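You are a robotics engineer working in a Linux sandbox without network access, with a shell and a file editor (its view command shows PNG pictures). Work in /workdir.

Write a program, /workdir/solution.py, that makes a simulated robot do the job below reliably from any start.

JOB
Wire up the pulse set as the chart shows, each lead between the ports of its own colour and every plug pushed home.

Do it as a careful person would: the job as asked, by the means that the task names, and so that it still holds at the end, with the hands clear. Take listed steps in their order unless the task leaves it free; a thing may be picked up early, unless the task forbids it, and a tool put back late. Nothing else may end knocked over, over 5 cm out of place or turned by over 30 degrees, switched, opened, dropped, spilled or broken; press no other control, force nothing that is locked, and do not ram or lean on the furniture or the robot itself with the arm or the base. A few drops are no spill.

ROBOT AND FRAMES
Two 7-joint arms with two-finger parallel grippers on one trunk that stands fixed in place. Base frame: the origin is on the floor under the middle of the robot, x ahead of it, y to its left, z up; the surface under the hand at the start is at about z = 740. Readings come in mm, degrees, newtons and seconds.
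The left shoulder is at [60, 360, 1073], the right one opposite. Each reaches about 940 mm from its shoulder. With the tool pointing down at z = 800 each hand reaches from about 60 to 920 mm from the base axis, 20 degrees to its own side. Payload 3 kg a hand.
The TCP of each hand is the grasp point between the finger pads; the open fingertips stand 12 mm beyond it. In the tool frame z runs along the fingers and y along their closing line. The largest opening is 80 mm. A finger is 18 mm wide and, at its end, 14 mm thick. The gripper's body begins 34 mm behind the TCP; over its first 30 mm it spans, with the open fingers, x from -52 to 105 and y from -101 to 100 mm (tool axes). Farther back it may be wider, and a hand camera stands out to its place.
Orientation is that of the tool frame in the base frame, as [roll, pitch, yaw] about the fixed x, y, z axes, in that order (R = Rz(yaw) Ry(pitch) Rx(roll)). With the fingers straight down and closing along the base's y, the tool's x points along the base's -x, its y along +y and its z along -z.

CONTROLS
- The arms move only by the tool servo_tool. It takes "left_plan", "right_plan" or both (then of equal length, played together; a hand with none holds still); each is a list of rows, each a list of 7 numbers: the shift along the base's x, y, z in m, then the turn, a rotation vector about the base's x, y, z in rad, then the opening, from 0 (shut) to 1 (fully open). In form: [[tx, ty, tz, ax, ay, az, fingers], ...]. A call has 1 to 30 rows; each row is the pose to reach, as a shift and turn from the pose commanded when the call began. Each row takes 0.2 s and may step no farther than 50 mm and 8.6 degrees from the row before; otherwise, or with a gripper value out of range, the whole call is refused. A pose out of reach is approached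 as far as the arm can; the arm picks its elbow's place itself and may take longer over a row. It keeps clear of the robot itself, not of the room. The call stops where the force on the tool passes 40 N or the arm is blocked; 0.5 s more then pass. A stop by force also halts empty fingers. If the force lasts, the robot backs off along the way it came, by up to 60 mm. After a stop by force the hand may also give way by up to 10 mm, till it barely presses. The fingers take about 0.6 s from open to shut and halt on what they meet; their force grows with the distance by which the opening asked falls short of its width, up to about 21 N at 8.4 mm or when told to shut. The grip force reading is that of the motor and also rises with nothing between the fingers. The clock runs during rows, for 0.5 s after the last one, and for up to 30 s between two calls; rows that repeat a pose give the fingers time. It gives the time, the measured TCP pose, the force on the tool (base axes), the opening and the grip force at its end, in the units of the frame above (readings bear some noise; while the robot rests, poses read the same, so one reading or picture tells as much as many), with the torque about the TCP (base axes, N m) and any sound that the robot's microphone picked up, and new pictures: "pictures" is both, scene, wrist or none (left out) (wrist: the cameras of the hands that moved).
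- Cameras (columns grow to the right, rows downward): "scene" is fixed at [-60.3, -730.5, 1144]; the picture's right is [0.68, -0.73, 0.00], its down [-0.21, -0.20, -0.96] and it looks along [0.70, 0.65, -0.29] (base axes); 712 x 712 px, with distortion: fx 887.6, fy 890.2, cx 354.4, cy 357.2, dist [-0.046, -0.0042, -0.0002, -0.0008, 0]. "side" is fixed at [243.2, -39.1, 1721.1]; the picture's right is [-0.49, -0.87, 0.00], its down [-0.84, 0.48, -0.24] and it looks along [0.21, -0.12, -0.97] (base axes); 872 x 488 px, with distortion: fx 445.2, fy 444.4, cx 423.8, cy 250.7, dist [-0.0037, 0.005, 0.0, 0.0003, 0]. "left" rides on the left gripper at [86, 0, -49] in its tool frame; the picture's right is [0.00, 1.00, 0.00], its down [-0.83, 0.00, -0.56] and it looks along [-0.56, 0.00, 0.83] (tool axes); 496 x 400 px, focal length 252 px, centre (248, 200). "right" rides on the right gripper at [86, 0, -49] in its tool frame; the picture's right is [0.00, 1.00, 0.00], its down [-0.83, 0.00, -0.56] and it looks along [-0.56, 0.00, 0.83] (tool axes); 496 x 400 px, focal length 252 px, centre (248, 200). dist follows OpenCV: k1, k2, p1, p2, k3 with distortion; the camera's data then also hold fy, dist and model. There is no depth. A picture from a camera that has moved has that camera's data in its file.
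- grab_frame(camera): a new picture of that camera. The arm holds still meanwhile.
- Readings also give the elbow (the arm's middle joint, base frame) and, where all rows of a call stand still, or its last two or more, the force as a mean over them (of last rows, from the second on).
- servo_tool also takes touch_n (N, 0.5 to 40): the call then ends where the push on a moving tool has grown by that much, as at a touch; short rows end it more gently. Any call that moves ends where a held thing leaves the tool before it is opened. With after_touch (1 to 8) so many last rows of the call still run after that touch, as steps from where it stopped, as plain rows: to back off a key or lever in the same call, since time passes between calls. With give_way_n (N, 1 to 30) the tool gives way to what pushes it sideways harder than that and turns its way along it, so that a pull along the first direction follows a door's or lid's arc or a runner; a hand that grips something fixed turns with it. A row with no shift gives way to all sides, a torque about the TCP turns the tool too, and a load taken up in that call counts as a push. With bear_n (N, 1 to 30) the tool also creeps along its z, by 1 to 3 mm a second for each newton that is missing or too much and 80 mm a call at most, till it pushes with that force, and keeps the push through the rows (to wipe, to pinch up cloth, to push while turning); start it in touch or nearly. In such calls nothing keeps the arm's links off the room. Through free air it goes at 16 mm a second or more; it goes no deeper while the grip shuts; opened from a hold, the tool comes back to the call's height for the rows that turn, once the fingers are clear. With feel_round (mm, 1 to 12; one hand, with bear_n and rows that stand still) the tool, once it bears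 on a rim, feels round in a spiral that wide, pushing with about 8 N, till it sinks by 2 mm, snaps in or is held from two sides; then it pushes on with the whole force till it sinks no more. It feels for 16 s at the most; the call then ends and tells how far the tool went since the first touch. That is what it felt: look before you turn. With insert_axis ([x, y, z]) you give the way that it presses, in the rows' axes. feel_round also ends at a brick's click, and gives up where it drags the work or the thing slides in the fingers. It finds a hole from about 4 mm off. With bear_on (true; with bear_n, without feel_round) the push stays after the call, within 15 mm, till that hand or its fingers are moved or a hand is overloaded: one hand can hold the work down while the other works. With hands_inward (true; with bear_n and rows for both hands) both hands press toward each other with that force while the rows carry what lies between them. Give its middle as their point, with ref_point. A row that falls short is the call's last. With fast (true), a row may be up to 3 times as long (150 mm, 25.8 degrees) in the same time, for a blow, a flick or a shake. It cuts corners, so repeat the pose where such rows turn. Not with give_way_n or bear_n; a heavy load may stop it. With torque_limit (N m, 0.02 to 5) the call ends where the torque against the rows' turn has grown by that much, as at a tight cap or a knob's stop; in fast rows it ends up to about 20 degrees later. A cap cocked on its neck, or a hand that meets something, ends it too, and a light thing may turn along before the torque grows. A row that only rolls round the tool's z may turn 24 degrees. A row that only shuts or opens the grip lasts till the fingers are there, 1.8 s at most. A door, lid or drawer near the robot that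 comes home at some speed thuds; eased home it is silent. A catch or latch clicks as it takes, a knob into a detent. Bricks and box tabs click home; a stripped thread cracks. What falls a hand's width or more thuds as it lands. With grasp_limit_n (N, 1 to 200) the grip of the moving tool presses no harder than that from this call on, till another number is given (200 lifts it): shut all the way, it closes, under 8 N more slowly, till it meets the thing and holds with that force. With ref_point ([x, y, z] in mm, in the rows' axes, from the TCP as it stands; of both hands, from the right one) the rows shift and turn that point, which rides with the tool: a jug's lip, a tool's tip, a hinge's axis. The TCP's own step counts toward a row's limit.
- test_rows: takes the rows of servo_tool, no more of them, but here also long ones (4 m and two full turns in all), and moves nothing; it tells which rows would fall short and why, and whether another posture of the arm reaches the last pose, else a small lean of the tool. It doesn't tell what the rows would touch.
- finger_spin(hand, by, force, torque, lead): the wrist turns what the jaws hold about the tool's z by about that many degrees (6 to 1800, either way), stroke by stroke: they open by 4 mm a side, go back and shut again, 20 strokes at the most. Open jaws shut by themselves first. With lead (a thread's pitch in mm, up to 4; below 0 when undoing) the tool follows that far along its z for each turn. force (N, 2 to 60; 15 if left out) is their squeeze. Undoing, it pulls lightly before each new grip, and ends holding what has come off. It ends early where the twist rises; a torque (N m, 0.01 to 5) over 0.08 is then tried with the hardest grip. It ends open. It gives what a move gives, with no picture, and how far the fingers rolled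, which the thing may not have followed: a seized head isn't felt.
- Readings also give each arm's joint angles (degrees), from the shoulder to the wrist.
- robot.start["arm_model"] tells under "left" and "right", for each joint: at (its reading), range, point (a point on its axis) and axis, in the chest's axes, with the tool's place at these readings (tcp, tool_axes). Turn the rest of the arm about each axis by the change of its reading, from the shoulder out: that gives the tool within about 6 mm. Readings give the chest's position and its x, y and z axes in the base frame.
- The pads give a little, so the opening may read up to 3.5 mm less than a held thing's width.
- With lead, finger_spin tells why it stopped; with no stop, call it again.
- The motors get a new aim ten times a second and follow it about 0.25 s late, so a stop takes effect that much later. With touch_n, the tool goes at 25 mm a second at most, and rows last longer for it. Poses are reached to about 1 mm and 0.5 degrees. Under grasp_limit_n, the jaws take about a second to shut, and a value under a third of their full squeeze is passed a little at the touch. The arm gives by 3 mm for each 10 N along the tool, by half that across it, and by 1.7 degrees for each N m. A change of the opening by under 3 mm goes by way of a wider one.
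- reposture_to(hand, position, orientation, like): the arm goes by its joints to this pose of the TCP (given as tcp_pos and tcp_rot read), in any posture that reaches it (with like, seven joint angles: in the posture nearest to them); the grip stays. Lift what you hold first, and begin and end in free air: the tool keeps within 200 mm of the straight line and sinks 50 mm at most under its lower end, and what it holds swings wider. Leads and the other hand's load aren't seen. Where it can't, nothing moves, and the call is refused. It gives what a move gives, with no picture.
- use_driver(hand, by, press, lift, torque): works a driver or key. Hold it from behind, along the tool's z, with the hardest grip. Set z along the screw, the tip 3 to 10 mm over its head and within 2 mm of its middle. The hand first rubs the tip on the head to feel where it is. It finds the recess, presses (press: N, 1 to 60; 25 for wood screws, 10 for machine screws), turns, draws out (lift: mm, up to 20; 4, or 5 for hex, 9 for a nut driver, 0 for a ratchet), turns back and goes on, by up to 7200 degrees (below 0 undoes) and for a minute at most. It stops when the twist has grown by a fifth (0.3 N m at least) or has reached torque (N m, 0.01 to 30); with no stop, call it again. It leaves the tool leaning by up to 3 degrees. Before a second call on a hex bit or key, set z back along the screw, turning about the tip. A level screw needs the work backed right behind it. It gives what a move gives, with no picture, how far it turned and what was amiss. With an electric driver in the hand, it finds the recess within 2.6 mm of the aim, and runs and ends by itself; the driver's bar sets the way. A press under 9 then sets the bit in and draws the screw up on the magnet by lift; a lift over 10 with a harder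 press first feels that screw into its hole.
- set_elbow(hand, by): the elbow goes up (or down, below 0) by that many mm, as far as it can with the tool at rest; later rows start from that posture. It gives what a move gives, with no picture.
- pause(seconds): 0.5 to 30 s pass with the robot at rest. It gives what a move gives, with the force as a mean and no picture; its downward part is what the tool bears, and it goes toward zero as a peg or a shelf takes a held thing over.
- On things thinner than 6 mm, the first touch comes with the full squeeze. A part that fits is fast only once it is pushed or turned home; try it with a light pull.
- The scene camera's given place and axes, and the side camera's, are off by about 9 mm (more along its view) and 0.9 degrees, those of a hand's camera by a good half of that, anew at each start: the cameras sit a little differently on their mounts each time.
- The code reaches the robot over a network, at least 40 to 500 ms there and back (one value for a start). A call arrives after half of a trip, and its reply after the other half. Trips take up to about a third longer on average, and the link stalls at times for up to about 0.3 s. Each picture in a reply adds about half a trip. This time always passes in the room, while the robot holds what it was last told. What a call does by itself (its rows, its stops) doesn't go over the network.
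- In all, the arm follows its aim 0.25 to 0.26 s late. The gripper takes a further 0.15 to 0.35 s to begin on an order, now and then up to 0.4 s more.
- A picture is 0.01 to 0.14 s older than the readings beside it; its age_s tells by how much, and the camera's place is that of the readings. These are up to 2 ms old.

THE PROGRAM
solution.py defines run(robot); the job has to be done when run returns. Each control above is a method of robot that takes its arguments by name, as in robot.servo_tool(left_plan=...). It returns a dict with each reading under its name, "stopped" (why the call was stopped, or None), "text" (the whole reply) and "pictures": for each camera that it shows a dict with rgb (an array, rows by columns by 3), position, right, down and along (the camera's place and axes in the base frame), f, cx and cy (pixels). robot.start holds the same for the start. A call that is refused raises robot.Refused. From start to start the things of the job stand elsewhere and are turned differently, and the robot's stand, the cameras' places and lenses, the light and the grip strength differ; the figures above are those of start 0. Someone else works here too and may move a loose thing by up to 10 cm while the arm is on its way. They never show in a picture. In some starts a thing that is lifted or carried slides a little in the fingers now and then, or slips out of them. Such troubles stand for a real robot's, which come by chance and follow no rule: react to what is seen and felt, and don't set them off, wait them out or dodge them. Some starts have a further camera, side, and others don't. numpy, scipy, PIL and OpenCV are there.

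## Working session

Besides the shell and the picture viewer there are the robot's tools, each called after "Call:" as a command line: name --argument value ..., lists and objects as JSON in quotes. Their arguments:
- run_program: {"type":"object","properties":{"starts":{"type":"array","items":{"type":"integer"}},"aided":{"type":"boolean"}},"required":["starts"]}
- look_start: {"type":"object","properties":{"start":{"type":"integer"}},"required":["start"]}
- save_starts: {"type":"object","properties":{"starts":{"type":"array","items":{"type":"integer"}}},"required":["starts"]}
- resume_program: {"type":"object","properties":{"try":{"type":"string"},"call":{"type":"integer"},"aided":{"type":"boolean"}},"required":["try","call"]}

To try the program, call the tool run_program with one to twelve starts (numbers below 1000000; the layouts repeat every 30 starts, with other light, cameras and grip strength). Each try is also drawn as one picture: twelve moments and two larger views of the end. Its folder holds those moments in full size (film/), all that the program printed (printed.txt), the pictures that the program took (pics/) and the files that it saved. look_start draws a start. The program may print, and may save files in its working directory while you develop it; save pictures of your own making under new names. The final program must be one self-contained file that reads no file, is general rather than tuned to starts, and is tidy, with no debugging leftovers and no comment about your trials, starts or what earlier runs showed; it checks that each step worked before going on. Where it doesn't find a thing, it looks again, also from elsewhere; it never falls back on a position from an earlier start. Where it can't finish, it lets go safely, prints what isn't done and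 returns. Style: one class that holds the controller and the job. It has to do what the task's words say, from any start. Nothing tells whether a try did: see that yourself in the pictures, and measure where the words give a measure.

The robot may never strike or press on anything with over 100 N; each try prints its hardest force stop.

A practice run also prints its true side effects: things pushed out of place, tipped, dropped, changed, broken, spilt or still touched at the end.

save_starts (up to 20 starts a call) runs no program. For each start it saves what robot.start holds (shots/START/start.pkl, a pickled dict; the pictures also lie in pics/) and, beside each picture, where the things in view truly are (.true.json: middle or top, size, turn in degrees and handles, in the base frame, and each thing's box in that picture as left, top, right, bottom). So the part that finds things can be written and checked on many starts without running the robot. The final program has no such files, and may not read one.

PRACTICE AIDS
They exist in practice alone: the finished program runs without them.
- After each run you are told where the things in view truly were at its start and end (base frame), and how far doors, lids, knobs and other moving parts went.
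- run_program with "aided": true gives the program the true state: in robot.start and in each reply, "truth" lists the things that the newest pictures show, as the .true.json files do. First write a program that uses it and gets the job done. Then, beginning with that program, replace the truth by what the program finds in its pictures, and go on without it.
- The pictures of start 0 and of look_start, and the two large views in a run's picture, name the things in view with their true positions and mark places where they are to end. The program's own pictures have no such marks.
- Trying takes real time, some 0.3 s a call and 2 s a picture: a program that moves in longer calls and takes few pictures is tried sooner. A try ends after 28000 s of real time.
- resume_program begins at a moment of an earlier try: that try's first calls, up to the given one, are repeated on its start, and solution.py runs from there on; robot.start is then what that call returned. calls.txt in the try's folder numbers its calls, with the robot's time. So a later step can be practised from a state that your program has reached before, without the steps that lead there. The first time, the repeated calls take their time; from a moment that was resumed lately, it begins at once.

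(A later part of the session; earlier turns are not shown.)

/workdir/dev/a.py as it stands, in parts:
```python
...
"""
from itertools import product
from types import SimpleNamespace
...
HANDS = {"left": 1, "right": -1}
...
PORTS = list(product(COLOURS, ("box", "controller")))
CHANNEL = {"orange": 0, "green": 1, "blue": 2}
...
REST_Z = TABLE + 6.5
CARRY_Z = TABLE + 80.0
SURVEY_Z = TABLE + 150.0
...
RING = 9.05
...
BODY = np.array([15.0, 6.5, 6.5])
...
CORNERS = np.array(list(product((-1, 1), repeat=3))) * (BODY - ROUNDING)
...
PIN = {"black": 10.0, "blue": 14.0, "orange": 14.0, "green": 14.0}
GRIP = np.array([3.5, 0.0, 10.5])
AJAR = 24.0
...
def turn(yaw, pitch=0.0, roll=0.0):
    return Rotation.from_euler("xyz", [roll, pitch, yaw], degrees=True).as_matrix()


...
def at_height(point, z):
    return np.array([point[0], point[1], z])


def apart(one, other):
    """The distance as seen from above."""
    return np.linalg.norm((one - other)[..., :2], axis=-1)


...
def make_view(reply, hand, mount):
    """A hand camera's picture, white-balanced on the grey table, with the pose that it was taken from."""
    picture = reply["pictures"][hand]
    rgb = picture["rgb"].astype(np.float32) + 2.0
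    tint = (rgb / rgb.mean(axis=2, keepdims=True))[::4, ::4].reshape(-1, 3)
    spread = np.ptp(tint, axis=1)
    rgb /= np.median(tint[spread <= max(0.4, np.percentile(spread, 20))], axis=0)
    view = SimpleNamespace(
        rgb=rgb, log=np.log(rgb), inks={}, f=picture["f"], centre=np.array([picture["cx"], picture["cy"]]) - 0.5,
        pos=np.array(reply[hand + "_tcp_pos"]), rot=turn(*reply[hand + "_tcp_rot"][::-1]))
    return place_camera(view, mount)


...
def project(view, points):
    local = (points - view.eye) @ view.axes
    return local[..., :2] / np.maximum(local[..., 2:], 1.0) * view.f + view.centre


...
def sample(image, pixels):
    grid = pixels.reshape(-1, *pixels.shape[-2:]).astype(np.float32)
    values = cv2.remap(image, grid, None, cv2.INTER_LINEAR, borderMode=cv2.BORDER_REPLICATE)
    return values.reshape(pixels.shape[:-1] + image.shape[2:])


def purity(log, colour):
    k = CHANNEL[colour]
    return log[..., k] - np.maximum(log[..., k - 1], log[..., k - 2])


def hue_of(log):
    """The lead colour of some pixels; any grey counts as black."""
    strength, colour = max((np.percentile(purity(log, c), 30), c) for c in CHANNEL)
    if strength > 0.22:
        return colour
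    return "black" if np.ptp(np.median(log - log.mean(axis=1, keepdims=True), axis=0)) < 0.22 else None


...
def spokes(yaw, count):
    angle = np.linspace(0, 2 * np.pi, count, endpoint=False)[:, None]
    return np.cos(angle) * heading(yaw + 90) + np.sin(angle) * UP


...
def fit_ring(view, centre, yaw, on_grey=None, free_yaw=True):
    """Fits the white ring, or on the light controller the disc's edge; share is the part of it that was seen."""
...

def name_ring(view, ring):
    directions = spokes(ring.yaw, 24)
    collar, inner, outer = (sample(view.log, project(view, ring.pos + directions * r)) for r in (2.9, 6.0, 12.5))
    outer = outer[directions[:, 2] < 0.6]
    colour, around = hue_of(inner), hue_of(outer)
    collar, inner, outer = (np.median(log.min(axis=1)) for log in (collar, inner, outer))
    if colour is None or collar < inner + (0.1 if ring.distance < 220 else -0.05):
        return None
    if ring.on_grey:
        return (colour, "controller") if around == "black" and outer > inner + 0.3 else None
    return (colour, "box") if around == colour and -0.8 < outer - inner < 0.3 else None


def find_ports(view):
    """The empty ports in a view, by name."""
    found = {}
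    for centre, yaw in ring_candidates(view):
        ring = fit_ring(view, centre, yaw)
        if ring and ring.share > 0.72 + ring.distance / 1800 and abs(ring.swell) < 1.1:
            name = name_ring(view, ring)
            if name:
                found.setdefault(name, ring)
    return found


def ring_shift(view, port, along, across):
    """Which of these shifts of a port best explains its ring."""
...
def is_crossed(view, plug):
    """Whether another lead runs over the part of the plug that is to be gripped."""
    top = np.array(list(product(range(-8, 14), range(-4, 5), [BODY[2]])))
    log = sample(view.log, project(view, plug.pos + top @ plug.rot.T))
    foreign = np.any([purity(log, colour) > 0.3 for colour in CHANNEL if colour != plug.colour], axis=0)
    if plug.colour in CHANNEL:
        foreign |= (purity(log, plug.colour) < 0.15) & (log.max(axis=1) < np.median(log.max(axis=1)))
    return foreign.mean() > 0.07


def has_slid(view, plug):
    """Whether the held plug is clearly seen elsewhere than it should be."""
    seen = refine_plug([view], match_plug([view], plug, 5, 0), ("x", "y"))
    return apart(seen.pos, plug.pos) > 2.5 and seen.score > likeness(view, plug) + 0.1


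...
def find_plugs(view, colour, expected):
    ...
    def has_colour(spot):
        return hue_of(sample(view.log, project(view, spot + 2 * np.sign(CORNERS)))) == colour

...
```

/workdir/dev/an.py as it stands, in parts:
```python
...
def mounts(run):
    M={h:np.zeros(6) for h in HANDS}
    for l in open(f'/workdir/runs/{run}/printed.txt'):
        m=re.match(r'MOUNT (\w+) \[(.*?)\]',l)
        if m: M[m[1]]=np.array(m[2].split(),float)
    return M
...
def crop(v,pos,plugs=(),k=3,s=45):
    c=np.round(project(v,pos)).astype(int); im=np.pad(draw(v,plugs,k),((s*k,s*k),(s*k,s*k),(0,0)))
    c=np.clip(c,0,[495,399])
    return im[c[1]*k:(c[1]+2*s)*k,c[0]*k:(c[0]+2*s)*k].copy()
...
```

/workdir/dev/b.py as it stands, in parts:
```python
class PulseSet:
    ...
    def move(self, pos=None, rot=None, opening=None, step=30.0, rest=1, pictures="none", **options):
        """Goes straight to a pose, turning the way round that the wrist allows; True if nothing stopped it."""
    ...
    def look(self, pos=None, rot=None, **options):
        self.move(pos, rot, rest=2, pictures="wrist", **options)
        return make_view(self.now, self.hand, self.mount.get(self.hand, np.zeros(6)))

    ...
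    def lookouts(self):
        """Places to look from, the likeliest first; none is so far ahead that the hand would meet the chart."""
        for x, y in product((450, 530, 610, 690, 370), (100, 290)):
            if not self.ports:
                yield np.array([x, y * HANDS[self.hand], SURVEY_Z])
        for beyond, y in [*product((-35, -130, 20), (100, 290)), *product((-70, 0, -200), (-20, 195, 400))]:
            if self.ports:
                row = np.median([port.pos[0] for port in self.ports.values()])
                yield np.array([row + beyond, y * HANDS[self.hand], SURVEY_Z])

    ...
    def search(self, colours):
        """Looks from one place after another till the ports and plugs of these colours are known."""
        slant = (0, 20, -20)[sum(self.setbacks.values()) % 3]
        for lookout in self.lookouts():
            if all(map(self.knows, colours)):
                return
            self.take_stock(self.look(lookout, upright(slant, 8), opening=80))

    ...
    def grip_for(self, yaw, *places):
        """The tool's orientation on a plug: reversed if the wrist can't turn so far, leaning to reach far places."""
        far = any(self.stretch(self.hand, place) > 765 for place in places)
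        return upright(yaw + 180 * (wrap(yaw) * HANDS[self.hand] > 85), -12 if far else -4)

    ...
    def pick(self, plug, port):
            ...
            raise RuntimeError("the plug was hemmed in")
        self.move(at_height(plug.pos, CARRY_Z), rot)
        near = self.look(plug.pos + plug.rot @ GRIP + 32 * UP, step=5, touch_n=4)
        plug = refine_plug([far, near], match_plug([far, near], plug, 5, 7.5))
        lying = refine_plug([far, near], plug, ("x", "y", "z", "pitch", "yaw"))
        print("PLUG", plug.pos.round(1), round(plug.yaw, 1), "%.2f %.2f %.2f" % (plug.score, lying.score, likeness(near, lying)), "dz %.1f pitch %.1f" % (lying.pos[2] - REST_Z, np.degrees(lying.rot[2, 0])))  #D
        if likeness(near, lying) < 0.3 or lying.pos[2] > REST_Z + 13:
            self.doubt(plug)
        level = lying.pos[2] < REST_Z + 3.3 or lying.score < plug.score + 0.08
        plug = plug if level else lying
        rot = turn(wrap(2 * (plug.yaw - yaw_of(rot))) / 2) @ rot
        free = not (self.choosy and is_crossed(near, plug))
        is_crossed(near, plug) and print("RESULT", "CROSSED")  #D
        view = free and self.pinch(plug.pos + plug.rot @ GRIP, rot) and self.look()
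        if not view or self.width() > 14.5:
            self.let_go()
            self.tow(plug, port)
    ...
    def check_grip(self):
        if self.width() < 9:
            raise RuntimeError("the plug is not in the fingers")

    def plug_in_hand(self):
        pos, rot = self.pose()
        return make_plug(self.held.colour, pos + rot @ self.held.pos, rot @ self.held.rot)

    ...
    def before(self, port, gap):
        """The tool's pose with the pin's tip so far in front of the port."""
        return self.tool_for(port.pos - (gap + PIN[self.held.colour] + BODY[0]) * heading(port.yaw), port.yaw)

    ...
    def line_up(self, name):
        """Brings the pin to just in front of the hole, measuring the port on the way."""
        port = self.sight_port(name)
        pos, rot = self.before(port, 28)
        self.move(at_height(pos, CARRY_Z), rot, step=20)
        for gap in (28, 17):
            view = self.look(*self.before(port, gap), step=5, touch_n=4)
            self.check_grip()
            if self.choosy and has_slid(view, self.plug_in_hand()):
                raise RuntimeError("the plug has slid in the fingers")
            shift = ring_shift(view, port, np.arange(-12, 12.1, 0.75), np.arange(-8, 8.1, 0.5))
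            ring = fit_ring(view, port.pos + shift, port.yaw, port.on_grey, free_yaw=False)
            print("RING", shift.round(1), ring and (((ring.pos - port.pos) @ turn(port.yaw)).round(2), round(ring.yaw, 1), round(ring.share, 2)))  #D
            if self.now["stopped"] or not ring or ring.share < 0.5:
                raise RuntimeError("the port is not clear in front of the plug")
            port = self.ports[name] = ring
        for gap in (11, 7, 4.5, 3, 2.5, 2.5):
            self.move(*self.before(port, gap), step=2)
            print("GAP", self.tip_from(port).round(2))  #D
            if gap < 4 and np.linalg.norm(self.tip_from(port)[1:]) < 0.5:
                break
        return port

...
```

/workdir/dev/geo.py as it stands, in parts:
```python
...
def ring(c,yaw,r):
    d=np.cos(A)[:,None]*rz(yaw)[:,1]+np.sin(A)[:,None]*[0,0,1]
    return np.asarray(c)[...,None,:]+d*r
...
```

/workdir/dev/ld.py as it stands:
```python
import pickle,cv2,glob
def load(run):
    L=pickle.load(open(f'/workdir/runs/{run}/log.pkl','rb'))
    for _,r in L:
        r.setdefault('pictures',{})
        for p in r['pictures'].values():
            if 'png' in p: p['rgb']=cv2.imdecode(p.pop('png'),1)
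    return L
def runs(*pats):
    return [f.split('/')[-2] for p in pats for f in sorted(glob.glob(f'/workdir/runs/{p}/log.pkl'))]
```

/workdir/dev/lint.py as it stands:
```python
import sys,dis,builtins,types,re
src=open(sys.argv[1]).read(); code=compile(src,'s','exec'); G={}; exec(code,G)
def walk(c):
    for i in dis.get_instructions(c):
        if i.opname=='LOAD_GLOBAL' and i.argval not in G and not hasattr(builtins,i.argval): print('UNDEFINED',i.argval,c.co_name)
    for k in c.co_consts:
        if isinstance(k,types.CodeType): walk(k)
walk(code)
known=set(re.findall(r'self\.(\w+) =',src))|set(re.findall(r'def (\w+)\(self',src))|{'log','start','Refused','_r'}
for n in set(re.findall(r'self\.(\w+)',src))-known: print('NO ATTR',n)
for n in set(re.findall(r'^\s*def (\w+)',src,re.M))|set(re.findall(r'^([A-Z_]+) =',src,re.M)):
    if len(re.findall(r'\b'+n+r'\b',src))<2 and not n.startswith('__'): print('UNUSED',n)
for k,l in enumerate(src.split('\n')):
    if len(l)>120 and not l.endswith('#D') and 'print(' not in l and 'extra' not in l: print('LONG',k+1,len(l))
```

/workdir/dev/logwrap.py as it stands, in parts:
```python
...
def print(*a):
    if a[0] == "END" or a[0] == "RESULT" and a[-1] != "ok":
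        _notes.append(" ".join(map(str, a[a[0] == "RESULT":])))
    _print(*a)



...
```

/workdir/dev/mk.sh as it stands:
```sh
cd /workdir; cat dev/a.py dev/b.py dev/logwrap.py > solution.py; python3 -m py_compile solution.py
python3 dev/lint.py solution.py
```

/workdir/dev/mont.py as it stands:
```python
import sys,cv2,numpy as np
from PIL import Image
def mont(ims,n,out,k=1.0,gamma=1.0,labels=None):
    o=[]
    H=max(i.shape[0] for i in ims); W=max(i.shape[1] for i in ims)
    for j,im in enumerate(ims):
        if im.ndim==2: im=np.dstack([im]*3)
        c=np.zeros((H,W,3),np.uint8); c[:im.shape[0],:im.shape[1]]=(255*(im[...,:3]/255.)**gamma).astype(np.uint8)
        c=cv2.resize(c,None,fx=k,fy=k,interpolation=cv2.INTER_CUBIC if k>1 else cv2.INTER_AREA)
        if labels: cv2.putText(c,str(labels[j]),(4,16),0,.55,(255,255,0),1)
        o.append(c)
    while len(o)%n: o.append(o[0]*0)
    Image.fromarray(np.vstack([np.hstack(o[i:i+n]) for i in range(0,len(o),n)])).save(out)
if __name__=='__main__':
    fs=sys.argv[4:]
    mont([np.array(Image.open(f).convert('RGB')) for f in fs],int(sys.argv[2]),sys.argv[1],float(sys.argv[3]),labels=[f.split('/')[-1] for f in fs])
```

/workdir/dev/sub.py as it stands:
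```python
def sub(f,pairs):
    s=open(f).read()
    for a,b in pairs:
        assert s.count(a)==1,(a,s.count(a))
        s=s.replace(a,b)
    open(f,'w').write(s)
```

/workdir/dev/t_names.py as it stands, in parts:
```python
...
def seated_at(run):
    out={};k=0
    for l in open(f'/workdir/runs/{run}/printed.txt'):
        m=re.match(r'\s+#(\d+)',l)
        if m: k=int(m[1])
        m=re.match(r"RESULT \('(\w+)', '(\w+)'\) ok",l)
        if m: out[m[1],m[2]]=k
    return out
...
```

```bash
cd /workdir; python3 - <<'EOF'
import re,glob,numpy as np,collections
rows=[]
for f in sorted(sum((glob.glob(f'/workdir/runs/{p}*/printed.txt') for p in '025 028 029 031 034'.split()),[])):
    for blk in open(f).read().split('CONNECT ')[1:]:
        name=re.match(r"\('(\w+)', '(\w+)'\)",blk).groups()
        m=re.search(r'PLUG \[.*?\] \S+ (\S+) (\S+) (\S+) dz (\S+) pitch (\S+)',blk)
        if not m: continue
        s0,s1,_,dz,p=map(float,m.groups())
        push=re.findall(r'PUSH (\S+) \[\s*(\S+)\s+(\S+)\s+(\S+?)\s*\](.*)',blk)
        e=re.search(r'\] \[\S+ (\S+), \S+\] F .*\n(?:.*!.*\n)?ENTER',blk)
        snap=[q for q in push if 'SNAP' in q[4]]
        rows.append((f.split('/')[-2],name,round(s1-s0,2),dz,p,float(push[0][3]) if push else np.nan,float(snap[0][0]) if snap else np.nan,float(e[1]) if e else np.nan,float(snap[0][1])-(10 if name[0]=='black' else 14) if snap else np.nan))
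A=np.array([r[2:] for r in rows])
print(np.nanpercentile(A[:,:4],[1,5,25,50,75,95,99],axis=0).round(2))
ok=~np.isnan(A[:,3]); print(np.corrcoef(A[ok][:,1:4].T).round(2))
for r in rows:
    if abs(r[4])>3 or abs(r[5])>1.1: print(r)
for lo,hi in ((0,6),(6,20)):
    B=A[(A[:,5]>lo)&(A[:,5]<hi)]; print(lo,len(B),collections.Counter(B[:,4].astype(str).tolist()),np.nanpercentile(B[:,6],[10,50,90,100]).round(1))
EOF
ls dev/rings | wc -l
```

```text
[[-0.01 -1.74 -2.18 -1.57]
 [ 0.   -1.2  -1.2  -1.16]
 [ 0.   -0.4  -0.3  -0.64]
 [ 0.    0.    0.1  -0.37]
 [ 0.01  0.5   0.7  -0.19]
 [ 0.02  1.3   2.29  0.08]
 [ 0.05  2.12  5.06  0.22]]
[[ 1.    0.08 -0.08]
 [ 0.08  1.    0.05]
 [-0.08  0.05  1.  ]]
('025_start11', ('orange', 'box'), 0.01, 0.8, 5.8, -0.42, 8.5, 2.9, -0.33999999999999986)
('025_start11', ('orange', 'controller'), 0.03, 1.0, 5.9, -0.05, 7.5, 2.9, -2.380000000000001)
('025_start12', ('green', 'controller'), 0.0, 0.0, -0.4, -1.33, 10.5, 2.8, 7.379999999999999)
('025_start12', ('orange', 'controller'), 0.03, 1.8, 3.4, nan, nan, nan, nan)
('025_start15', ('black', 'controller'), 0.01, -0.2, 5.1, -0.36, 6.0, 3.0, -0.5700000000000003)
('025_start16', ('blue', 'controller'), 0.01, 0.7, -0.4, -1.41, 7.5, 2.9, -1.5299999999999994)
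('025_start9', ('orange', 'box'), 0.01, 0.5, 0.4, -1.36, 7.5, 3.1, -1.2200000000000006)
('028_start17', ('orange', 'controller'), 0.03, 1.2, 3.6, -0.87, 7.5, 3.7, -1.2400000000000002)
('029_start18', ('orange', 'controller'), 0.0, 0.2, 0.5, -1.33, 8.5, 3.8, 0.6400000000000006)
('029_start22', ('orange', 'box'), 0.01, 0.9, 1.8, -1.46, 7.5, 3.8, -0.9800000000000004)
('029_start23', ('orange', 'controller'), 0.03, 1.2, 4.3, 0.15, 7.5, 4.0, -1.4700000000000006)
('029_start24', ('orange', 'box'), 0.0, 0.3, 1.2, -1.18, 8.5, 4.0, 1.3599999999999994)
('029_start26', ('orange', 'controller'), 0.02, -1.2, 1.0, -1.14, 8.5, 12.0, 0.6099999999999994)
('029_start27', ('orange', 'controller'), 0.01, 1.0, 3.1, -1.15, 9.5, 4.3, 2.219999999999999)
('029_start28', ('black', 'box'), 0.0, -0.3, 0.3, -1.59, 6.0, 3.7, -1.1999999999999993)
('029_start28', ('orange', 'controller'), 0.02, 1.0, 4.9, -0.94, 7.5, 4.2, -1.08)
('029_start28', ('blue', 'controller'), 0.02, 0.0, -3.1, -0.15, 8.5, 3.8, 0.6199999999999992)
('031_start2026', ('black', 'controller'), 0.04, 2.4, 0.1, -2.09, nan, 4.0, nan)
('031_start38', ('green', 'box'), 0.0, -0.1, -0.6, -1.33, 8.5, 4.0, 0.8000000000000007)
('031_start5021', ('green', 'box'), 0.0, -0.9, -0.3, -1.54, 7.5, 3.8, -0.4499999999999993)
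('034_start3000', ('orange', 'box'), 0.01, 0.8, 0.2, -1.34, 7.5, 3.7, -0.7599999999999998)
('034_start3001', ('black', 'controller'), 0.3, 7.0, 7.1, nan, nan, nan, nan)
('034_start3003', ('black', 'controller'), 0.02, 0.4, -3.1, -2.5, 8.5, 3.8, 5.890000000000001)
('034_start3006', ('blue', 'box'), 0.0, 0.0, 0.0, -1.58, 7.5, 3.8, -0.9700000000000006)
('034_start3006', ('green', 'controller'), 0.01, -0.3, -0.9, -1.53, 8.5, 3.8, 0.28999999999999915)
('034_start3006', ('black', 'controller'), 0.0, -0.9, 0.1, -1.18, 7.5, 3.9, 2.5199999999999996)
('034_start68', ('blue', 'controller'), 0.01, 1.3, -2.2, 1.16, nan, 3.7, nan)
('034_start98', ('blue', 'controller'), 0.09, 1.0, -6.7, -1.38, nan, 4.0, nan)
0 312 Counter({'7.5': 145, '8.5': 82, '6.0': 70, '9.5': 8, 'nan': 5, '11.5': 1, '10.5': 1}) [-2.  -1.1  1.  10.6]
6 4 Counter({'8.5': 3, '7.5': 1}) [-0.6  0.8  1.9  2.3]
30
```

```bash
cd /workdir/dev; tail -2 /tmp/bash_jobs.1000/5089bb5c7555/stdout; cat > t_names2.py <<'EOF'
from an import *
import pickle,glob,collections
R=sum((pickle.load(open(f,'rb')) for f in sorted(glob.glob('rings/*.pkl'))),[])
d=spokes(0,24); low=d[:,2]<0.6
def pc(v): return np.percentile(v,[0,1,10,50,90,99,100]).round(2)
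if __name__=='__main__':
  print(len(R))
  for name in PORTS:
    T=[r for r in R if r['lab']==name and not r['seated']]
    print(name,len(T),collections.Counter('ok' if r['old']==name else str(r['old']) for r in T),'grey',sum(r['grey'] for r in T))
    for floor in (10,):
        G=[np.log(r['s']+floor) for r in T]; med=lambda g:np.median(g.min(axis=1))
        print('   collar',pc([med(g[0])-med(g[2]) for g in G]),' outer',pc([med(g[4][low])-med(g[2]) for g in G]))
        if name[0]!='black': print('   pur in',pc([np.percentile(purity(g[2],name[0]),30) for g in G]),end='')
        else: print('   maxpur in',pc([max(np.percentile(purity(g[2],c),30) for c in CHANNEL) for g in G]),'ptp',pc([np.ptp(np.median(g[2]-g[2].mean(1,keepdims=True),axis=0)) for g in G]),end='')
        if name[0]!='black' and name[1]=='box': print(' pur out',pc([np.percentile(purity(g[4][low],name[0]),30) for g in G]))
        else: print(' ptp out',pc([np.ptp(np.median(g[4][low]-g[4][low].mean(1,keepdims=True),axis=0)) for g in G]))
  print('seated',collections.Counter((r['lab'],r['old']) for r in R if r['seated']))
  print('false',collections.Counter(r['old'] for r in R if not r['lab']))
EOF
python3 t_names2.py | tr -s ' '
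```

```text
000_side.true.json
[0, 1, 2, 3, 4, 5, 6, 7, 8, 9, 10, 11, 12, 13, 14, 15, 16, 17, 18, 19, 20, 21, 22, 23, 24, 25, 26, 27, 28, 29]
3537
('black', 'box') 252 Counter({'ok': 213, 'None': 39}) grey 9
 collar [-0.23 0.03 0.31 0.57 0.73 0.96 1.05] outer [-0.19 -0.16 0. 0.08 0.15 0.26 0.35]
 maxpur in [-0.03 -0.02 -0.02 -0. 0.02 0.05 0.05] ptp [0. 0. 0.01 0.03 0.08 0.2 0.23] ptp out [0. 0.01 0.02 0.04 0.07 0.16 0.18]
('black', 'controller') 51 Counter({'ok': 46, 'None': 5}) grey 51
 collar [0.01 0.04 0.33 0.55 0.68 0.73 0.74] outer [0.76 0.79 0.86 0.94 1.05 1.08 1.09]
 maxpur in [-0.03 -0.03 -0.01 -0. 0.02 0.03 0.03] ptp [0.01 0.01 0.01 0.03 0.06 0.06 0.07] ptp out [0.02 0.02 0.02 0.03 0.05 0.05 0.05]
('blue', 'box') 199 Counter({'ok': 190, 'None': 9}) grey 7
 collar [0.1 0.11 0.26 0.49 0.65 0.77 0.87] outer [-0.21 -0.2 -0.11 -0.05 -0.02 0.03 0.08]
 pur in [0.38 0.39 0.45 0.52 0.55 0.57 0.59] pur out [0.08 0.17 0.49 0.53 0.55 0.57 0.58]
('blue', 'controller') 58 Counter({'ok': 58}) grey 58
 collar [0.15 0.18 0.29 0.5 0.66 0.75 0.75] outer [0.63 0.64 0.71 0.8 0.87 0.89 0.89]
 pur in [0.42 0.43 0.46 0.53 0.56 0.58 0.58] ptp out [0.02 0.02 0.02 0.03 0.03 0.04 0.04]
('orange', 'box') 154 Counter({'ok': 145, 'None': 9}) grey 9
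 collar [0.14 0.18 0.32 0.55 0.76 1.18 1.26] outer [-0.28 -0.25 -0.12 -0.05 -0. 0.03 0.04]
 pur in [0.44 0.46 0.49 0.54 0.58 0.67 0.67] pur out [0.46 0.48 0.5 0.54 0.58 0.66 0.67]
('orange', 'controller') 48 Counter({'ok': 48}) grey 48
 collar [0.15 0.17 0.31 0.62 0.82 0.94 0.95] outer [0.66 0.68 0.79 0.93 1.08 1.12 1.13]
 pur in [0.47 0.48 0.51 0.57 0.59 0.59 0.59] ptp out [0.01 0.01 0.02 0.03 0.03 0.04 0.04]
('green', 'box') 197 Counter({'ok': 193, 'None': 4}) grey 1
 collar [0.07 0.16 0.27 0.45 0.55 0.65 0.67] outer [-0.17 -0.12 -0.08 -0.04 -0.01 0.03 0.09]
 pur in [0.33 0.39 0.44 0.51 0.55 0.64 0.66] pur out [-0.02 0.06 0.47 0.52 0.55 0.65 0.66]
('green', 'controller') 39 Counter({'ok': 39}) grey 39
 collar [0.02 0.07 0.25 0.42 0.51 0.55 0.56] outer [0.55 0.57 0.61 0.7 0.74 0.76 0.76]
 pur in [0.34 0.36 0.43 0.52 0.55 0.56 0.57] ptp out [0.02 0.02 0.02 0.03 0.04 0.05 0.06]
seated Counter()
false Counter({('blue', 'controller'): 631, ('orange', 'controller'): 621, ('black', 'controller'): 500, ('green', 'controller'): 491, None: 96, ('green', 'box'): 80, ('black', 'box'): 51, ('blue', 'box'): 38, ('orange', 'box'): 31})
```

```bash
cd /workdir/dev; python3 - <<'EOF'
from sub import sub
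sub('t_names2.py',[("d=spokes","""from t_names import seated_at
for run in {r['run'] for r in R}:
    Q=[r for r in R if r['run']==run]; S=seated_at(run); P=np.array([r['pos'] for r in Q]); labs=[r['lab'] or r['old'] for r in Q]
    for r in Q:
        c=collections.Counter(labs[i] for i in np.nonzero(apart(P,r['pos'])<14)[0] if labs[i]).most_common(1)
        r['lab']=c[0][0] if c and c[0][1]>1 else r['lab']; r['seated']=bool(r['lab']) and S.get(r['lab'],1e9)<r['k']
d=spokes""")])
EOF
python3 t_names2.py | tr -s ' '; python3 - <<'EOF'
from t_names2 import *
F=[r for r in R if (not r['lab']) or r['seated']]
B=[r for r in R if r['lab'] and not r['seated'] and r['old']!=r['lab'] and r['run']!='034_start3006']
print(len(F),len(B),collections.Counter(r['run'] for r in B).most_common(8))
ims=[];lab=[];cur=None
for r in F[:24]+B[::max(1,len(B)//40)][:40]:
    if r['run']!=cur: cur=r['run']; L=load(cur); M=mounts(cur)
    ims.append(crop(make_view(L[r['k']][1],r['h'],M[r['h']]),r['pos'],k=2,s=36)); lab.append('%s %d %s'%(cur[9:],r['k'],'G'*int(r['grey'])+(' F' if not r['lab'] else '')+(' n' if r['old'] else '')))
mont(ims,8,'m.png',1,1,lab)
EOF
```

```text
3537
('black', 'box') 330 Counter({'ok': 264, 'None': 66}) grey 10
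 collar [-0.23 0.09 0.34 0.58 0.79 1.07 1.1 ] outer [-0.19 -0.16 -0. 0.08 0.19 0.37 0.48]
 maxpur in [-0.03 -0.02 -0.01 -0. 0.03 0.08 0.09] ptp [0. 0. 0.01 0.04 0.12 0.25 0.26] ptp out [0. 0. 0.02 0.04 0.07 0.15 0.18]
('black', 'controller') 595 Counter({'ok': 544, 'None': 51}) grey 595
 collar [0.01 0.16 0.32 0.56 0.76 1.02 1.06] outer [0.5 0.6 0.8 0.94 1.15 1.41 1.44]
 maxpur in [-0.03 -0.03 -0.01 -0. 0.03 0.06 0.07] ptp [0. 0. 0.01 0.04 0.08 0.22 0.24] ptp out [0. 0.01 0.01 0.03 0.07 0.09 0.11]
('blue', 'box') 238 Counter({'ok': 228, 'None': 10}) grey 8
 collar [0.1 0.11 0.27 0.5 0.65 0.77 0.87] outer [-0.21 -0.19 -0.11 -0.04 -0.02 0.02 0.08]
 pur in [0.38 0.4 0.45 0.52 0.55 0.57 0.59] pur out [0. 0.16 0.49 0.53 0.56 0.57 0.58]
('blue', 'controller') 688 Counter({'ok': 686, 'None': 2}) grey 688
 collar [-0.06 0.09 0.29 0.53 0.69 0.89 0.97] outer [0.4 0.54 0.69 0.8 0.89 1.05 1.09]
 pur in [0.31 0.38 0.46 0.53 0.57 0.59 0.61] ptp out [0. 0. 0.01 0.03 0.06 0.1 0.13]
('orange', 'box') 192 Counter({'ok': 176, 'None': 16}) grey 16
 collar [0.1 0.17 0.31 0.54 0.75 1.18 1.26] outer [-0.29 -0.28 -0.12 -0.05 -0.01 0.03 0.04]
 pur in [0.43 0.45 0.49 0.54 0.58 0.66 0.67] pur out [0.46 0.47 0.5 0.54 0.58 0.66 0.67]
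('orange', 'controller') 663 Counter({'ok': 659, 'None': 4}) grey 663
 collar [-0.21 0.01 0.25 0.63 0.84 1.21 1.4 ] outer [0.37 0.53 0.71 0.92 1.09 1.49 1.58]
 pur in [0.37 0.42 0.49 0.56 0.6 0.67 0.68] ptp out [0. 0. 0.01 0.02 0.06 0.09 0.11]
('green', 'box') 278 Counter({'ok': 273, 'None': 5}) grey 1
 collar [-0.03 0.08 0.24 0.44 0.55 0.64 0.67] outer [-0.36 -0.26 -0.1 -0.04 -0.01 0.03 0.09]
 pur in [0.33 0.35 0.44 0.51 0.56 0.65 0.66] pur out [-0.02 0.1 0.47 0.52 0.56 0.65 0.66]
('green', 'controller') 531 Counter({'ok': 529, 'None': 2}) grey 531
 collar [-0.08 0.06 0.23 0.43 0.55 0.68 0.74] outer [0.4 0.51 0.61 0.69 0.75 0.85 0.87]
 pur in [0.22 0.31 0.42 0.51 0.56 0.67 0.68] ptp out [0. 0.01 0.01 0.03 0.06 0.09 0.11]
seated Counter({(('black', 'box'), ('black', 'controller')): 1, (('orange', 'controller'), ('orange', 'controller')): 1})
false Counter({('orange', 'controller'): 9, None: 6, ('blue', 'controller'): 3, ('green', 'controller'): 1, ('black', 'controller'): 1})
22 114 [('031_start90002', 16), ('029_start22', 8), ('034_start3002', 7), ('025_start12', 6), ('031_start253', 6), ('034_start3003', 6), ('025_start10', 5), ('031_start1009', 5)]
```

View /workdir/dev/m.png

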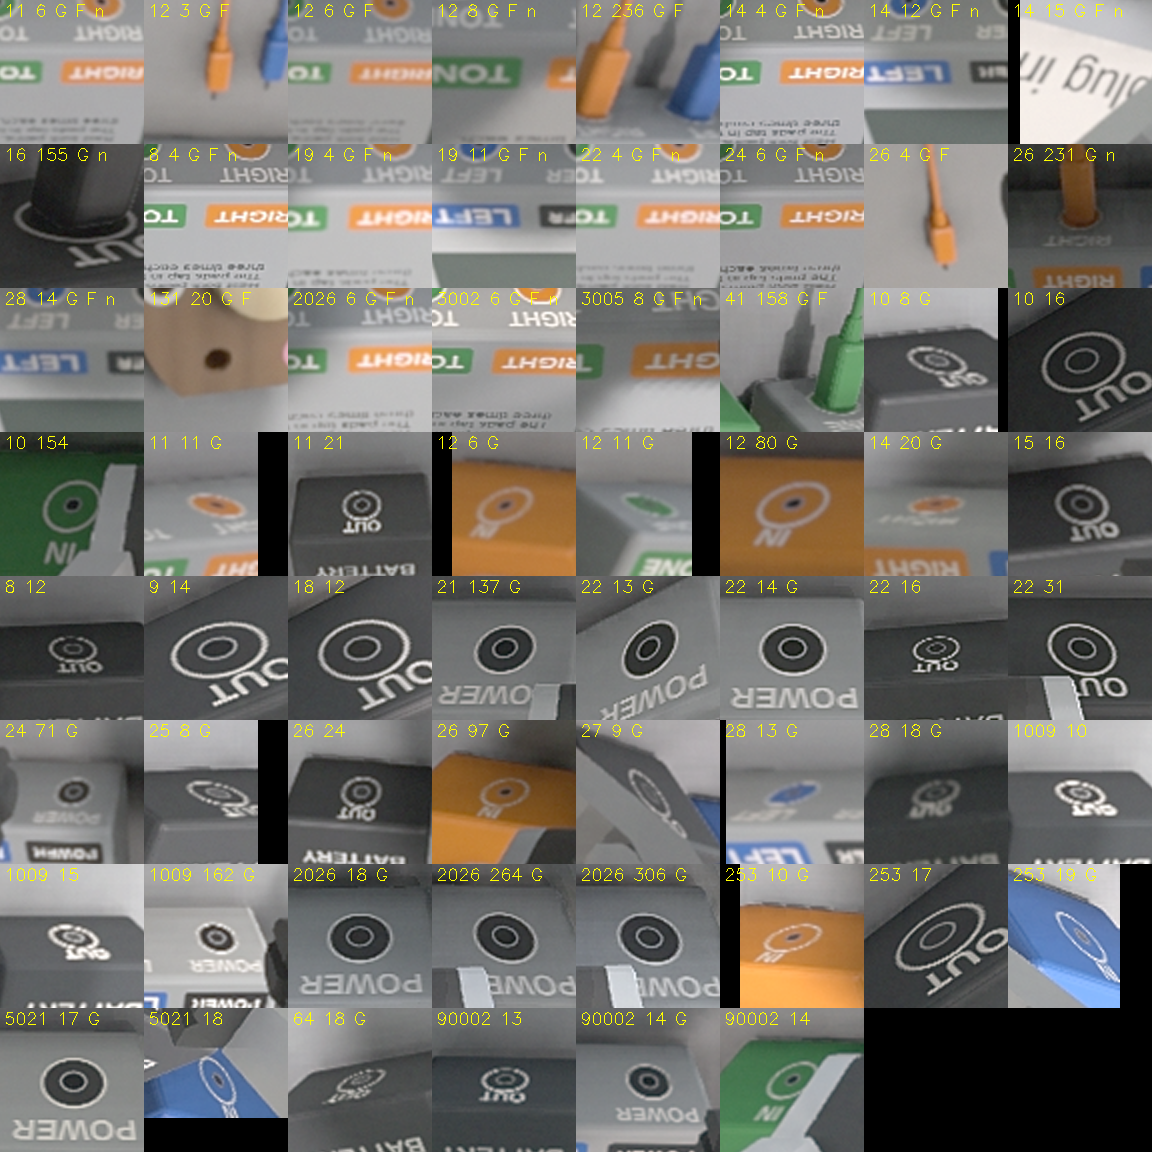

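```bash
cd /workdir/dev; python3 - <<'EOF' | tr -s ' '
from t_names2 import *
def feats(r):
    g=np.log(r['s']+10).min(axis=2); m=np.median(g,axis=1)
    return [r['share'],r['share']-.72-r['dist']/1800,r['dist'],abs(r['yaw']),m[0]-m[2],np.percentile(g[0]-g[2],25),np.std(g[2]),m[3]-np.median(g[4][low]),np.percentile(g[3]-g[2],15),np.median(g[4][low])-m[2],np.percentile((g[4]-g[2])[low],15)]
print('share margin dist yaw collar collar25 innerstd line-outer line15 outer outer15')
for r in R:
    if (not r['lab']) or r['seated']: print(r['run'][9:],r['k'],r['old'] and r['old'][0][:3],np.round(feats(r),2))
for grey in (1,0):
    print(np.percentile([feats(r) for r in R if r['lab'] and not r['seated'] and r['grey']==grey==(r['lab'][1]=='controller')],[0,.5,2,10,50,90,98,99.5,100],axis=0).round(2))
EOF
```

```text
share margin dist yaw collar collar25 innerstd line-outer line15 outer outer15
11 6 ora [ 0.88 0. 278.45 32.63 0.2 -0.33 0.21 -0.03 0.19 0.49 0.49]
12 3 None [ 0.9 0.01 302.38 46.89 -0.06 -0.09 0.04 -0.2 0.22 0.63 0.08]
12 6 None [ 0.9 0.02 280.58 24.22 -0.19 -0.57 0.15 -0.04 0.24 0.41 0.3 ]
12 8 gre [ 0.85 0.02 209.85 16.76 0.45 -0.09 0.18 -0.02 0.27 0.52 0.2 ]
12 236 None [ 0.9 0.02 277.91 68.51 -0.21 -0.31 0.22 -0.06 0.15 0.33 0.24]
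14 4 ora [ 0.88 0.01 269.34 20.35 0.24 -0.35 0.25 -0. 0.35 0.6 0.46]
14 12 blu [ 0.88 0.01 269.4 19.26 0.39 -0.01 0.17 -0.02 0.37 0.52 0.42]
14 15 bla [ 0.94 0.05 309.63 59.06 0.35 0.07 0.11 0.02 0.36 0.42 0.1 ]
16 155 bla [ 0.79 0. 125.56 3.22 0.07 -0.12 0.27 0.81 0.05 0.29 0.01]
8 4 ora [ 0.88 0.01 266.58 23.77 0.17 -0.48 0.26 -0.01 0.29 0.64 0.39]
19 4 ora [ 0.88 0.01 255.91 26.67 0.33 -0.36 0.27 -0.03 0.28 0.59 0.54]
19 11 blu [ 0.9 0.03 271.13 14.25 0.41 -0.02 0.25 -0.02 0.41 0.49 0.45]
22 4 ora [ 0.9 0.03 267.44 33.75 0.26 -0.25 0.22 -0.03 0.23 0.52 0.48]
24 6 ora [ 0.88 0.01 265.99 21.42 0.26 -0.45 0.26 -0.02 0.38 0.67 0.5 ]
26 4 None [ 0.94 0.05 304.5 0.33 -0.32 -0.81 0.41 -0.18 0.31 0.92 0.32]
26 231 ora [ 0.85 0. 235.49 1.32 0.02 -0.11 0.11 0.06 0.12 0.47 0.15]
28 14 blu [ 0.9 0.03 264.82 13.74 0.44 0.14 0.22 -0.05 0.32 0.5 0.39]
131 20 None [ 0.88 0.03 228.76 32.66 -0.89 -1.13 0.41 0.01 0.22 0.53 0.18]
2026 6 ora [ 0.88 0.01 254.94 17.85 0.3 -0.29 0.27 -0.02 0.37 0.62 0.52]
3002 6 ora [ 0.88 0.01 256.81 22.56 0.31 -0.31 0.26 -0.04 0.28 0.68 0.56]
3005 8 ora [ 0.83 0. 202.7 20.22 0.37 -0.15 0.32 0.08 0.46 0.69 0.41]
41 158 None [ 0.88 0.01 254.11 70.79 -0.16 -0.2 0.2 -0.27 0.14 0.56 0.24]
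[[ 0.85 0. 123.79 0. -0.21 -0.26 0.01 0.01 0.14 0.37 -0.21]
 [ 0.88 0.01 129.95 0.03 0.01 -0.14 0.02 0.06 0.32 0.5 0.26]
 [ 0.9 0.04 135.08 0.15 0.09 -0.05 0.02 0.09 0.41 0.57 0.36]
 [ 0.96 0.09 149.73 0.7 0.27 0.16 0.02 0.14 0.66 0.66 0.52]
 [ 1. 0.15 222.63 3.39 0.52 0.43 0.05 0.27 1.01 0.83 0.74]
 [ 1. 0.2 292.19 7.3 0.74 0.65 0.13 0.45 1.28 1.03 0.95]
 [ 1. 0.2 319.06 9.49 0.95 0.83 0.19 0.52 1.5 1.34 1.2 ]
 [ 1. 0.21 328.4 11.27 1.16 1.07 0.23 0.56 1.73 1.46 1.36]
 [ 1. 0.21 332.13 16.27 1.4 1.23 0.35 0.62 1.9 1.58 1.49]]
[[ 0.83 0. 109.85 0. -0.23 -0.39 0.01 0.55 0.23 -0.36 -0.36]
 [ 0.85 0.01 122.16 0.02 0.07 -0.09 0.02 0.64 0.3 -0.27 -0.32]
 [ 0.88 0.02 131.84 0.12 0.16 0.04 0.02 0.72 0.37 -0.18 -0.25]
 [ 0.92 0.06 157.39 0.54 0.28 0.2 0.02 0.86 0.56 -0.1 -0.19]
 [ 1. 0.14 226.73 4.23 0.5 0.41 0.05 1.11 0.95 -0.03 -0.08]
 [ 1. 0.19 301.32 13.78 0.72 0.64 0.13 1.32 1.25 0.11 0.04]
 [ 1. 0.2 325.01 23.15 0.97 0.83 0.19 1.52 1.5 0.26 0.14]
 [ 1. 0.21 329.32 38.03 1.09 0.99 0.25 1.71 1.7 0.36 0.21]
 [ 1. 0.22 330.08 38.57 1.26 1.15 0.35 1.81 1.86 0.48 0.27]]
```

```bash
cd /workdir/dev; python3 - <<'EOF'
from sub import sub
s=open('a.py').read()
old=s[s.index("def name_ring("):s.index("def find_ports(")]
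sub('a.py',[
("""        rgb=rgb, log=np.log(rgb), inks={}, f=picture["f"], centre=np.array([picture["cx"], picture["cy"]]) - 0.5,
""","""        rgb=rgb, log=np.log(rgb), inks={}, f=picture["f"], centre=np.array([picture["cx"], picture["cy"]]) - 0.5,
"""),
('''def purity(''','''def tones(view, points):
    """The log colours at some points, damped where it is dark and a camera's tinge would count too much."""
    return np.log(sample(view.rgb, project(view, points)) + 10.0)


def purity('''),
("""    if strength > 0.22:
        return colour
    return "black" if np.ptp(np.median(log - log.mean(axis=1, keepdims=True), axis=0)) < 0.22 else None
""","""    if strength > 0.18:
        return colour
    return "black" if np.ptp(np.median(log - log.mean(axis=1, keepdims=True), axis=0)) < 0.4 else None
"""),
(old,'''def name_ring(view, ring):
    """Which port this is, if it has the light collar of an empty hole and sits on a face that suits it."""
    directions = spokes(ring.yaw, 24)
    circles = [tones(view, ring.pos + directions * radius) for radius in (2.9, 6.0, RING)]
    circles.append(tones(view, ring.pos + directions[directions[:, 2] < 0.6] * 12.5))
    colour, around = hue_of(circles[1]), hue_of(circles[3])
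    collar, disc, line, face = (log.min(axis=1) for log in circles)
    if colour is None or np.percentile(collar - disc, 25) + min(np.median(line) - np.median(face), 0.2) < 0.1:
        return None
    contrast = np.median(face) - np.median(disc)
    if ring.on_grey:
        return (colour, "controller") if around == "black" and contrast > 0.33 else None
    return (colour, "box") if around == colour and abs(contrast) < 0.7 else None


'''),
("""    log = sample(view.log, project(view, plug.pos + top @ plug.rot.T))
    foreign = np.any([purity(log, colour) > 0.3 for""","""    log = tones(view, plug.pos + top @ plug.rot.T)
    foreign = np.any([purity(log, colour) > 0.25 for"""),
("(purity(log, plug.colour) < 0.15)","(purity(log, plug.colour) < 0.12)"),
("hue_of(sample(view.log, project(view, spot + 2 * np.sign(CORNERS))))","hue_of(tones(view, spot + 2 * np.sign(CORNERS)))"),
("GRIP = np.array([3.5,","GRIP = np.array([3.0,"),
])
sub('b.py',[("-12 if far else -4","-12 if far else -6"),
("level = lying.pos[2] < REST_Z + 3.3 or lying.score < plug.score + 0.08","level = lying.pos[2] + BODY[0] * abs(lying.rot[2, 0]) < REST_Z + 2.5 or lying.score < plug.score + 0.07")])
EOF
export OMP_NUM_THREADS=1; cat > t_names3.py <<'EOF'
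from t_names2 import *
cur=None; C=collections.defaultdict(lambda:[0,0]); bad=collections.Counter()
for r in R:
    if r['run']!=cur: cur=r['run']; L=load(cur); M=mounts(cur); V={}
    if r['k'] not in V: V={r['k']:make_view(L[r['k']][1],r['h'],M[r['h']])}
    n=name_ring(V[r['k']],SimpleNamespace(pos=r['pos'],yaw=r['yaw'],on_grey=r['grey'],distance=r['dist']))
    if r['lab'] and not r['seated']: c=C[cur,r['h'],r['lab']]; c[0]+=n==r['lab']; c[1]+=1
    if n and (n!=r['lab'] or r['seated']): bad[cur,r['k'],n,r['lab']]+=1
print(bad); print(np.sum(list(C.values()),axis=0)); print([(k,v) for k,v in C.items() if v[1]-v[0]>1])
EOF
python3 t_names3.py
```

```text
Counter()
[3395 3515]
[(('025_start12', 'right', ('orange', 'controller')), [8, 11]), (('025_start12', 'right', ('green', 'controller')), [6, 8]), (('025_start12', 'right', ('orange', 'box')), [3, 6]), (('025_start12', 'right', ('blue', 'controller')), [5, 8]), (('025_start12', 'left', ('orange', 'controller')), [4, 8]), (('025_start12', 'left', ('green', 'controller')), [1, 3]), (('025_start14', 'left', ('orange', 'controller')), [4, 9]), (('025_start14', 'left', ('green', 'controller')), [2, 7]), (('028_start17', 'left', ('blue', 'controller')), [6, 8]), (('028_start17', 'left', ('orange', 'controller')), [3, 5]), (('029_start19', 'left', ('black', 'controller')), [13, 16]), (('029_start19', 'left', ('orange', 'controller')), [6, 10]), (('029_start22', 'left', ('black', 'controller')), [8, 10]), (('029_start22', 'left', ('black', 'box')), [7, 9]), (('029_start24', 'left', ('orange', 'controller')), [4, 7]), (('029_start24', 'left', ('green', 'controller')), [4, 6]), (('029_start28', 'left', ('black', 'controller')), [7, 9]), (('029_start28', 'left', ('black', 'box')), [6, 8]), (('031_start131', 'left', ('blue', 'controller')),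 [6, 8]), (('031_start253', 'right', ('orange', 'box')), [6, 8]), (('031_start64', 'left', ('black', 'box')), [6, 8]), (('034_start3001', 'left', ('orange', 'controller')), [7, 9]), (('034_start3003', 'left', ('blue', 'box')), [6, 8]), (('034_start3005', 'right', ('orange', 'box')), [2, 4]), (('034_start41', 'left', ('blue', 'controller')), [5, 7]), (('034_start41', 'left', ('orange', 'controller')), [3, 6])]
```

```bash
cd /workdir/dev; python3 - <<'EOF'
from sub import sub
sub('b.py',[("""        for beyond, y in [*product((-35, -130, 20), (100, 290)), *product((-70, 0, -200), (-20, 195, 400))]:
""","""        for beyond, y, z in chain(product((-35, -130, 20), (100, 290), [SURVEY_Z]),
                                  product((-25, -80), (-20, 110, 240, 370), [CARRY_Z + 20]),
                                  product((-70, 0, -200), (-20, 195, 400), [SURVEY_Z])):
"""),("yield np.array([row + beyond, y * HANDS[self.hand], SURVEY_Z])","yield np.array([row + beyond, y * HANDS[self.hand], z])")])
sub('a.py',[("from itertools import product","from itertools import chain, product")])
EOF
cat > an14.py <<'EOF'
import re,glob,sys,numpy as np,collections
rows=collections.defaultdict(list); mounts=[]; shares=[]; views=[]; sp=[]
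for f in sorted(sum((glob.glob(f'/workdir/runs/{p}*/printed.txt') for p in sys.argv[1:]),[])):
    txt=open(f).read(); run=f.split('/')[-2].replace('_start','_')
    mounts+=[(float(a),int(b),run) for a,b in re.findall(r'MOUNT .*\] (\S+) (\d+)',txt)]
    views.append((txt.count('calibrate>look'),txt.count('search>look'),run))
    for blk in txt.split('CONNECT ')[1:]:
        name=re.match(r"\('(\w+)', '(\w+)'\)",blk).groups()
        m=re.search(r'PLUG \[.*?\] \S+ (\S+) (\S+) (\S+) dz',blk)
        if m: rows[name[0]].append((float(m[3]),run))
        shares+=[(float(s),run,name[0]) for s in re.findall(r'RING .*, ([\d.]+)\)\n',blk)]
        sp.append((blk.count('sight_port>look'),run,name[0]))
for c,v in rows.items(): print(c,np.median([x[0] for x in v]),sorted(v)[:5])
print('mount',sorted(mounts)[-4:],sorted(mounts,key=lambda m:m[1])[:4]); print('share',sorted(shares)[:8]); print('cal',sorted(views)[-4:],'search',sorted(views,key=lambda v:v[1])[-6:]); print('port views',sorted(sp)[-6:])
EOF
python3 an14.py 025 028 029 031 034; sh mk.sh
```

```text
blue 0.74 [(0.63, '025_14'), (0.63, '031_38'), (0.64, '025_14'), (0.65, '029_19'), (0.65, '029_28')]
black 0.675 [(0.39, '029_22'), (0.4, '034_3003'), (0.55, '025_14'), (0.55, '034_3003'), (0.56, '029_19')]
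orange 0.73 [(0.62, '029_19'), (0.63, '029_26'), (0.64, '025_12'), (0.66, '025_10'), (0.66, '025_11')]
green 0.76 [(0.67, '031_64'), (0.68, '029_19'), (0.68, '029_23'), (0.68, '029_26'), (0.69, '029_19')]
mount [(0.25, 16, '025_11'), (0.26, 14, '029_24'), (0.27, 13, '034_3000'), (0.38, 16, '029_24')] [(0.09, 7, '029_21'), (0.15, 7, '029_22'), (0.09, 7, '029_26'), (0.19, 9, '025_15')]
share [(0.52, '029_21', 'black'), (0.54, '034_3005', 'black'), (0.56, '028_17', 'black'), (0.56, '031_5021', 'black'), (0.58, '025_9', 'black'), (0.58, '029_19', 'black'), (0.58, '029_19', 'orange'), (0.58, '029_27', 'black')]
cal [(14, 10, '029_26'), (14, 17, '034_3003'), (15, 3, '029_23'), (18, 3, '029_21')] search [(14, 10, '029_26'), (12, 13, '031_90002'), (10, 14, '029_19'), (14, 17, '034_3003'), (12, 19, '034_41'), (12, 76, '034_3006')]
port views [(2, '029_21', 'black'), (2, '029_22', 'black'), (2, '031_2026', 'black'), (2, '031_64', 'black'), (3, '025_8', 'blue'), (3, '031_2026', 'black')]
```

```bash
cd /workdir/dev; python3 - <<'EOF'
import re,glob,numpy as np
A=[]
for f in sorted(sum((glob.glob(f'/workdir/runs/{p}*/printed.txt') for p in '025 028 029 031 034'.split()),[])):
    for blk in open(f).read().split('CONNECT ')[1:]:
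        r=re.findall(r'RING .*array\(\[(.*?)\]\), \S+, ([\d.]+)\)',blk)
        if len(r)==2: A.append([*map(float,r[0][0].split(',')[:2]),float(r[0][1]),*map(float,r[1][0].split(',')[:2]),float(r[1][1])])
print(np.percentile(A,[0,1,10,50,90,99,100],axis=0).round(2))
EOF
```

```text
[[-2.46 -0.72  0.65 -1.5  -0.45  0.52]
 [-1.45 -0.59  0.78 -0.81 -0.37  0.56]
 [-0.86 -0.36  0.88 -0.47 -0.24  0.64]
 [ 0.01 -0.02  0.96  0.14  0.01  0.77]
 [ 0.7   0.37  1.    0.74  0.2   0.88]
 [ 1.92  0.68  1.    1.19  0.4   0.96]
 [ 2.28  0.93  1.    1.55  0.49  1.  ]]
```

```bash
cd /workdir/dev; python3 - <<'EOF'
from sub import sub
s=open('b.py').read()
old=s[s.index("        pos, rot = self.before(port, 28)"):s.index("        for gap in (11, 7, 4.5")]
sub('b.py',[(old,'''        pos, rot = self.before(port, 32)
        self.move(at_height(pos, CARRY_Z), rot, step=20)
        view = self.look(pos, rot, step=5, touch_n=4)
        self.check_grip()
        if self.choosy and has_slid(view, self.plug_in_hand()):
            raise RuntimeError("the plug has slid in the fingers")
        shift = ring_shift(view, port, np.arange(-12, 12.1, 0.75), np.arange(-8, 8.1, 0.5))
        ring = fit_ring(view, port.pos + shift, port.yaw, port.on_grey, free_yaw=False)
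        print("RING", shift.round(1), ring and (((ring.pos - port.pos) @ turn(port.yaw)).round(2), round(ring.yaw, 1), round(ring.share, 2)))  #D
        if self.now["stopped"] or not ring or ring.share < 0.55:
            raise RuntimeError("the port is not clear in front of the plug")
        port = self.ports[name] = ring
'''),("for gap in (11, 7, 4.5, 3, 2.5, 2.5):","for gap in (18, 11, 7, 4.5, 3, 2.5, 2.5):")])
EOF
sh mk.sh
```

```text
(no output)
```

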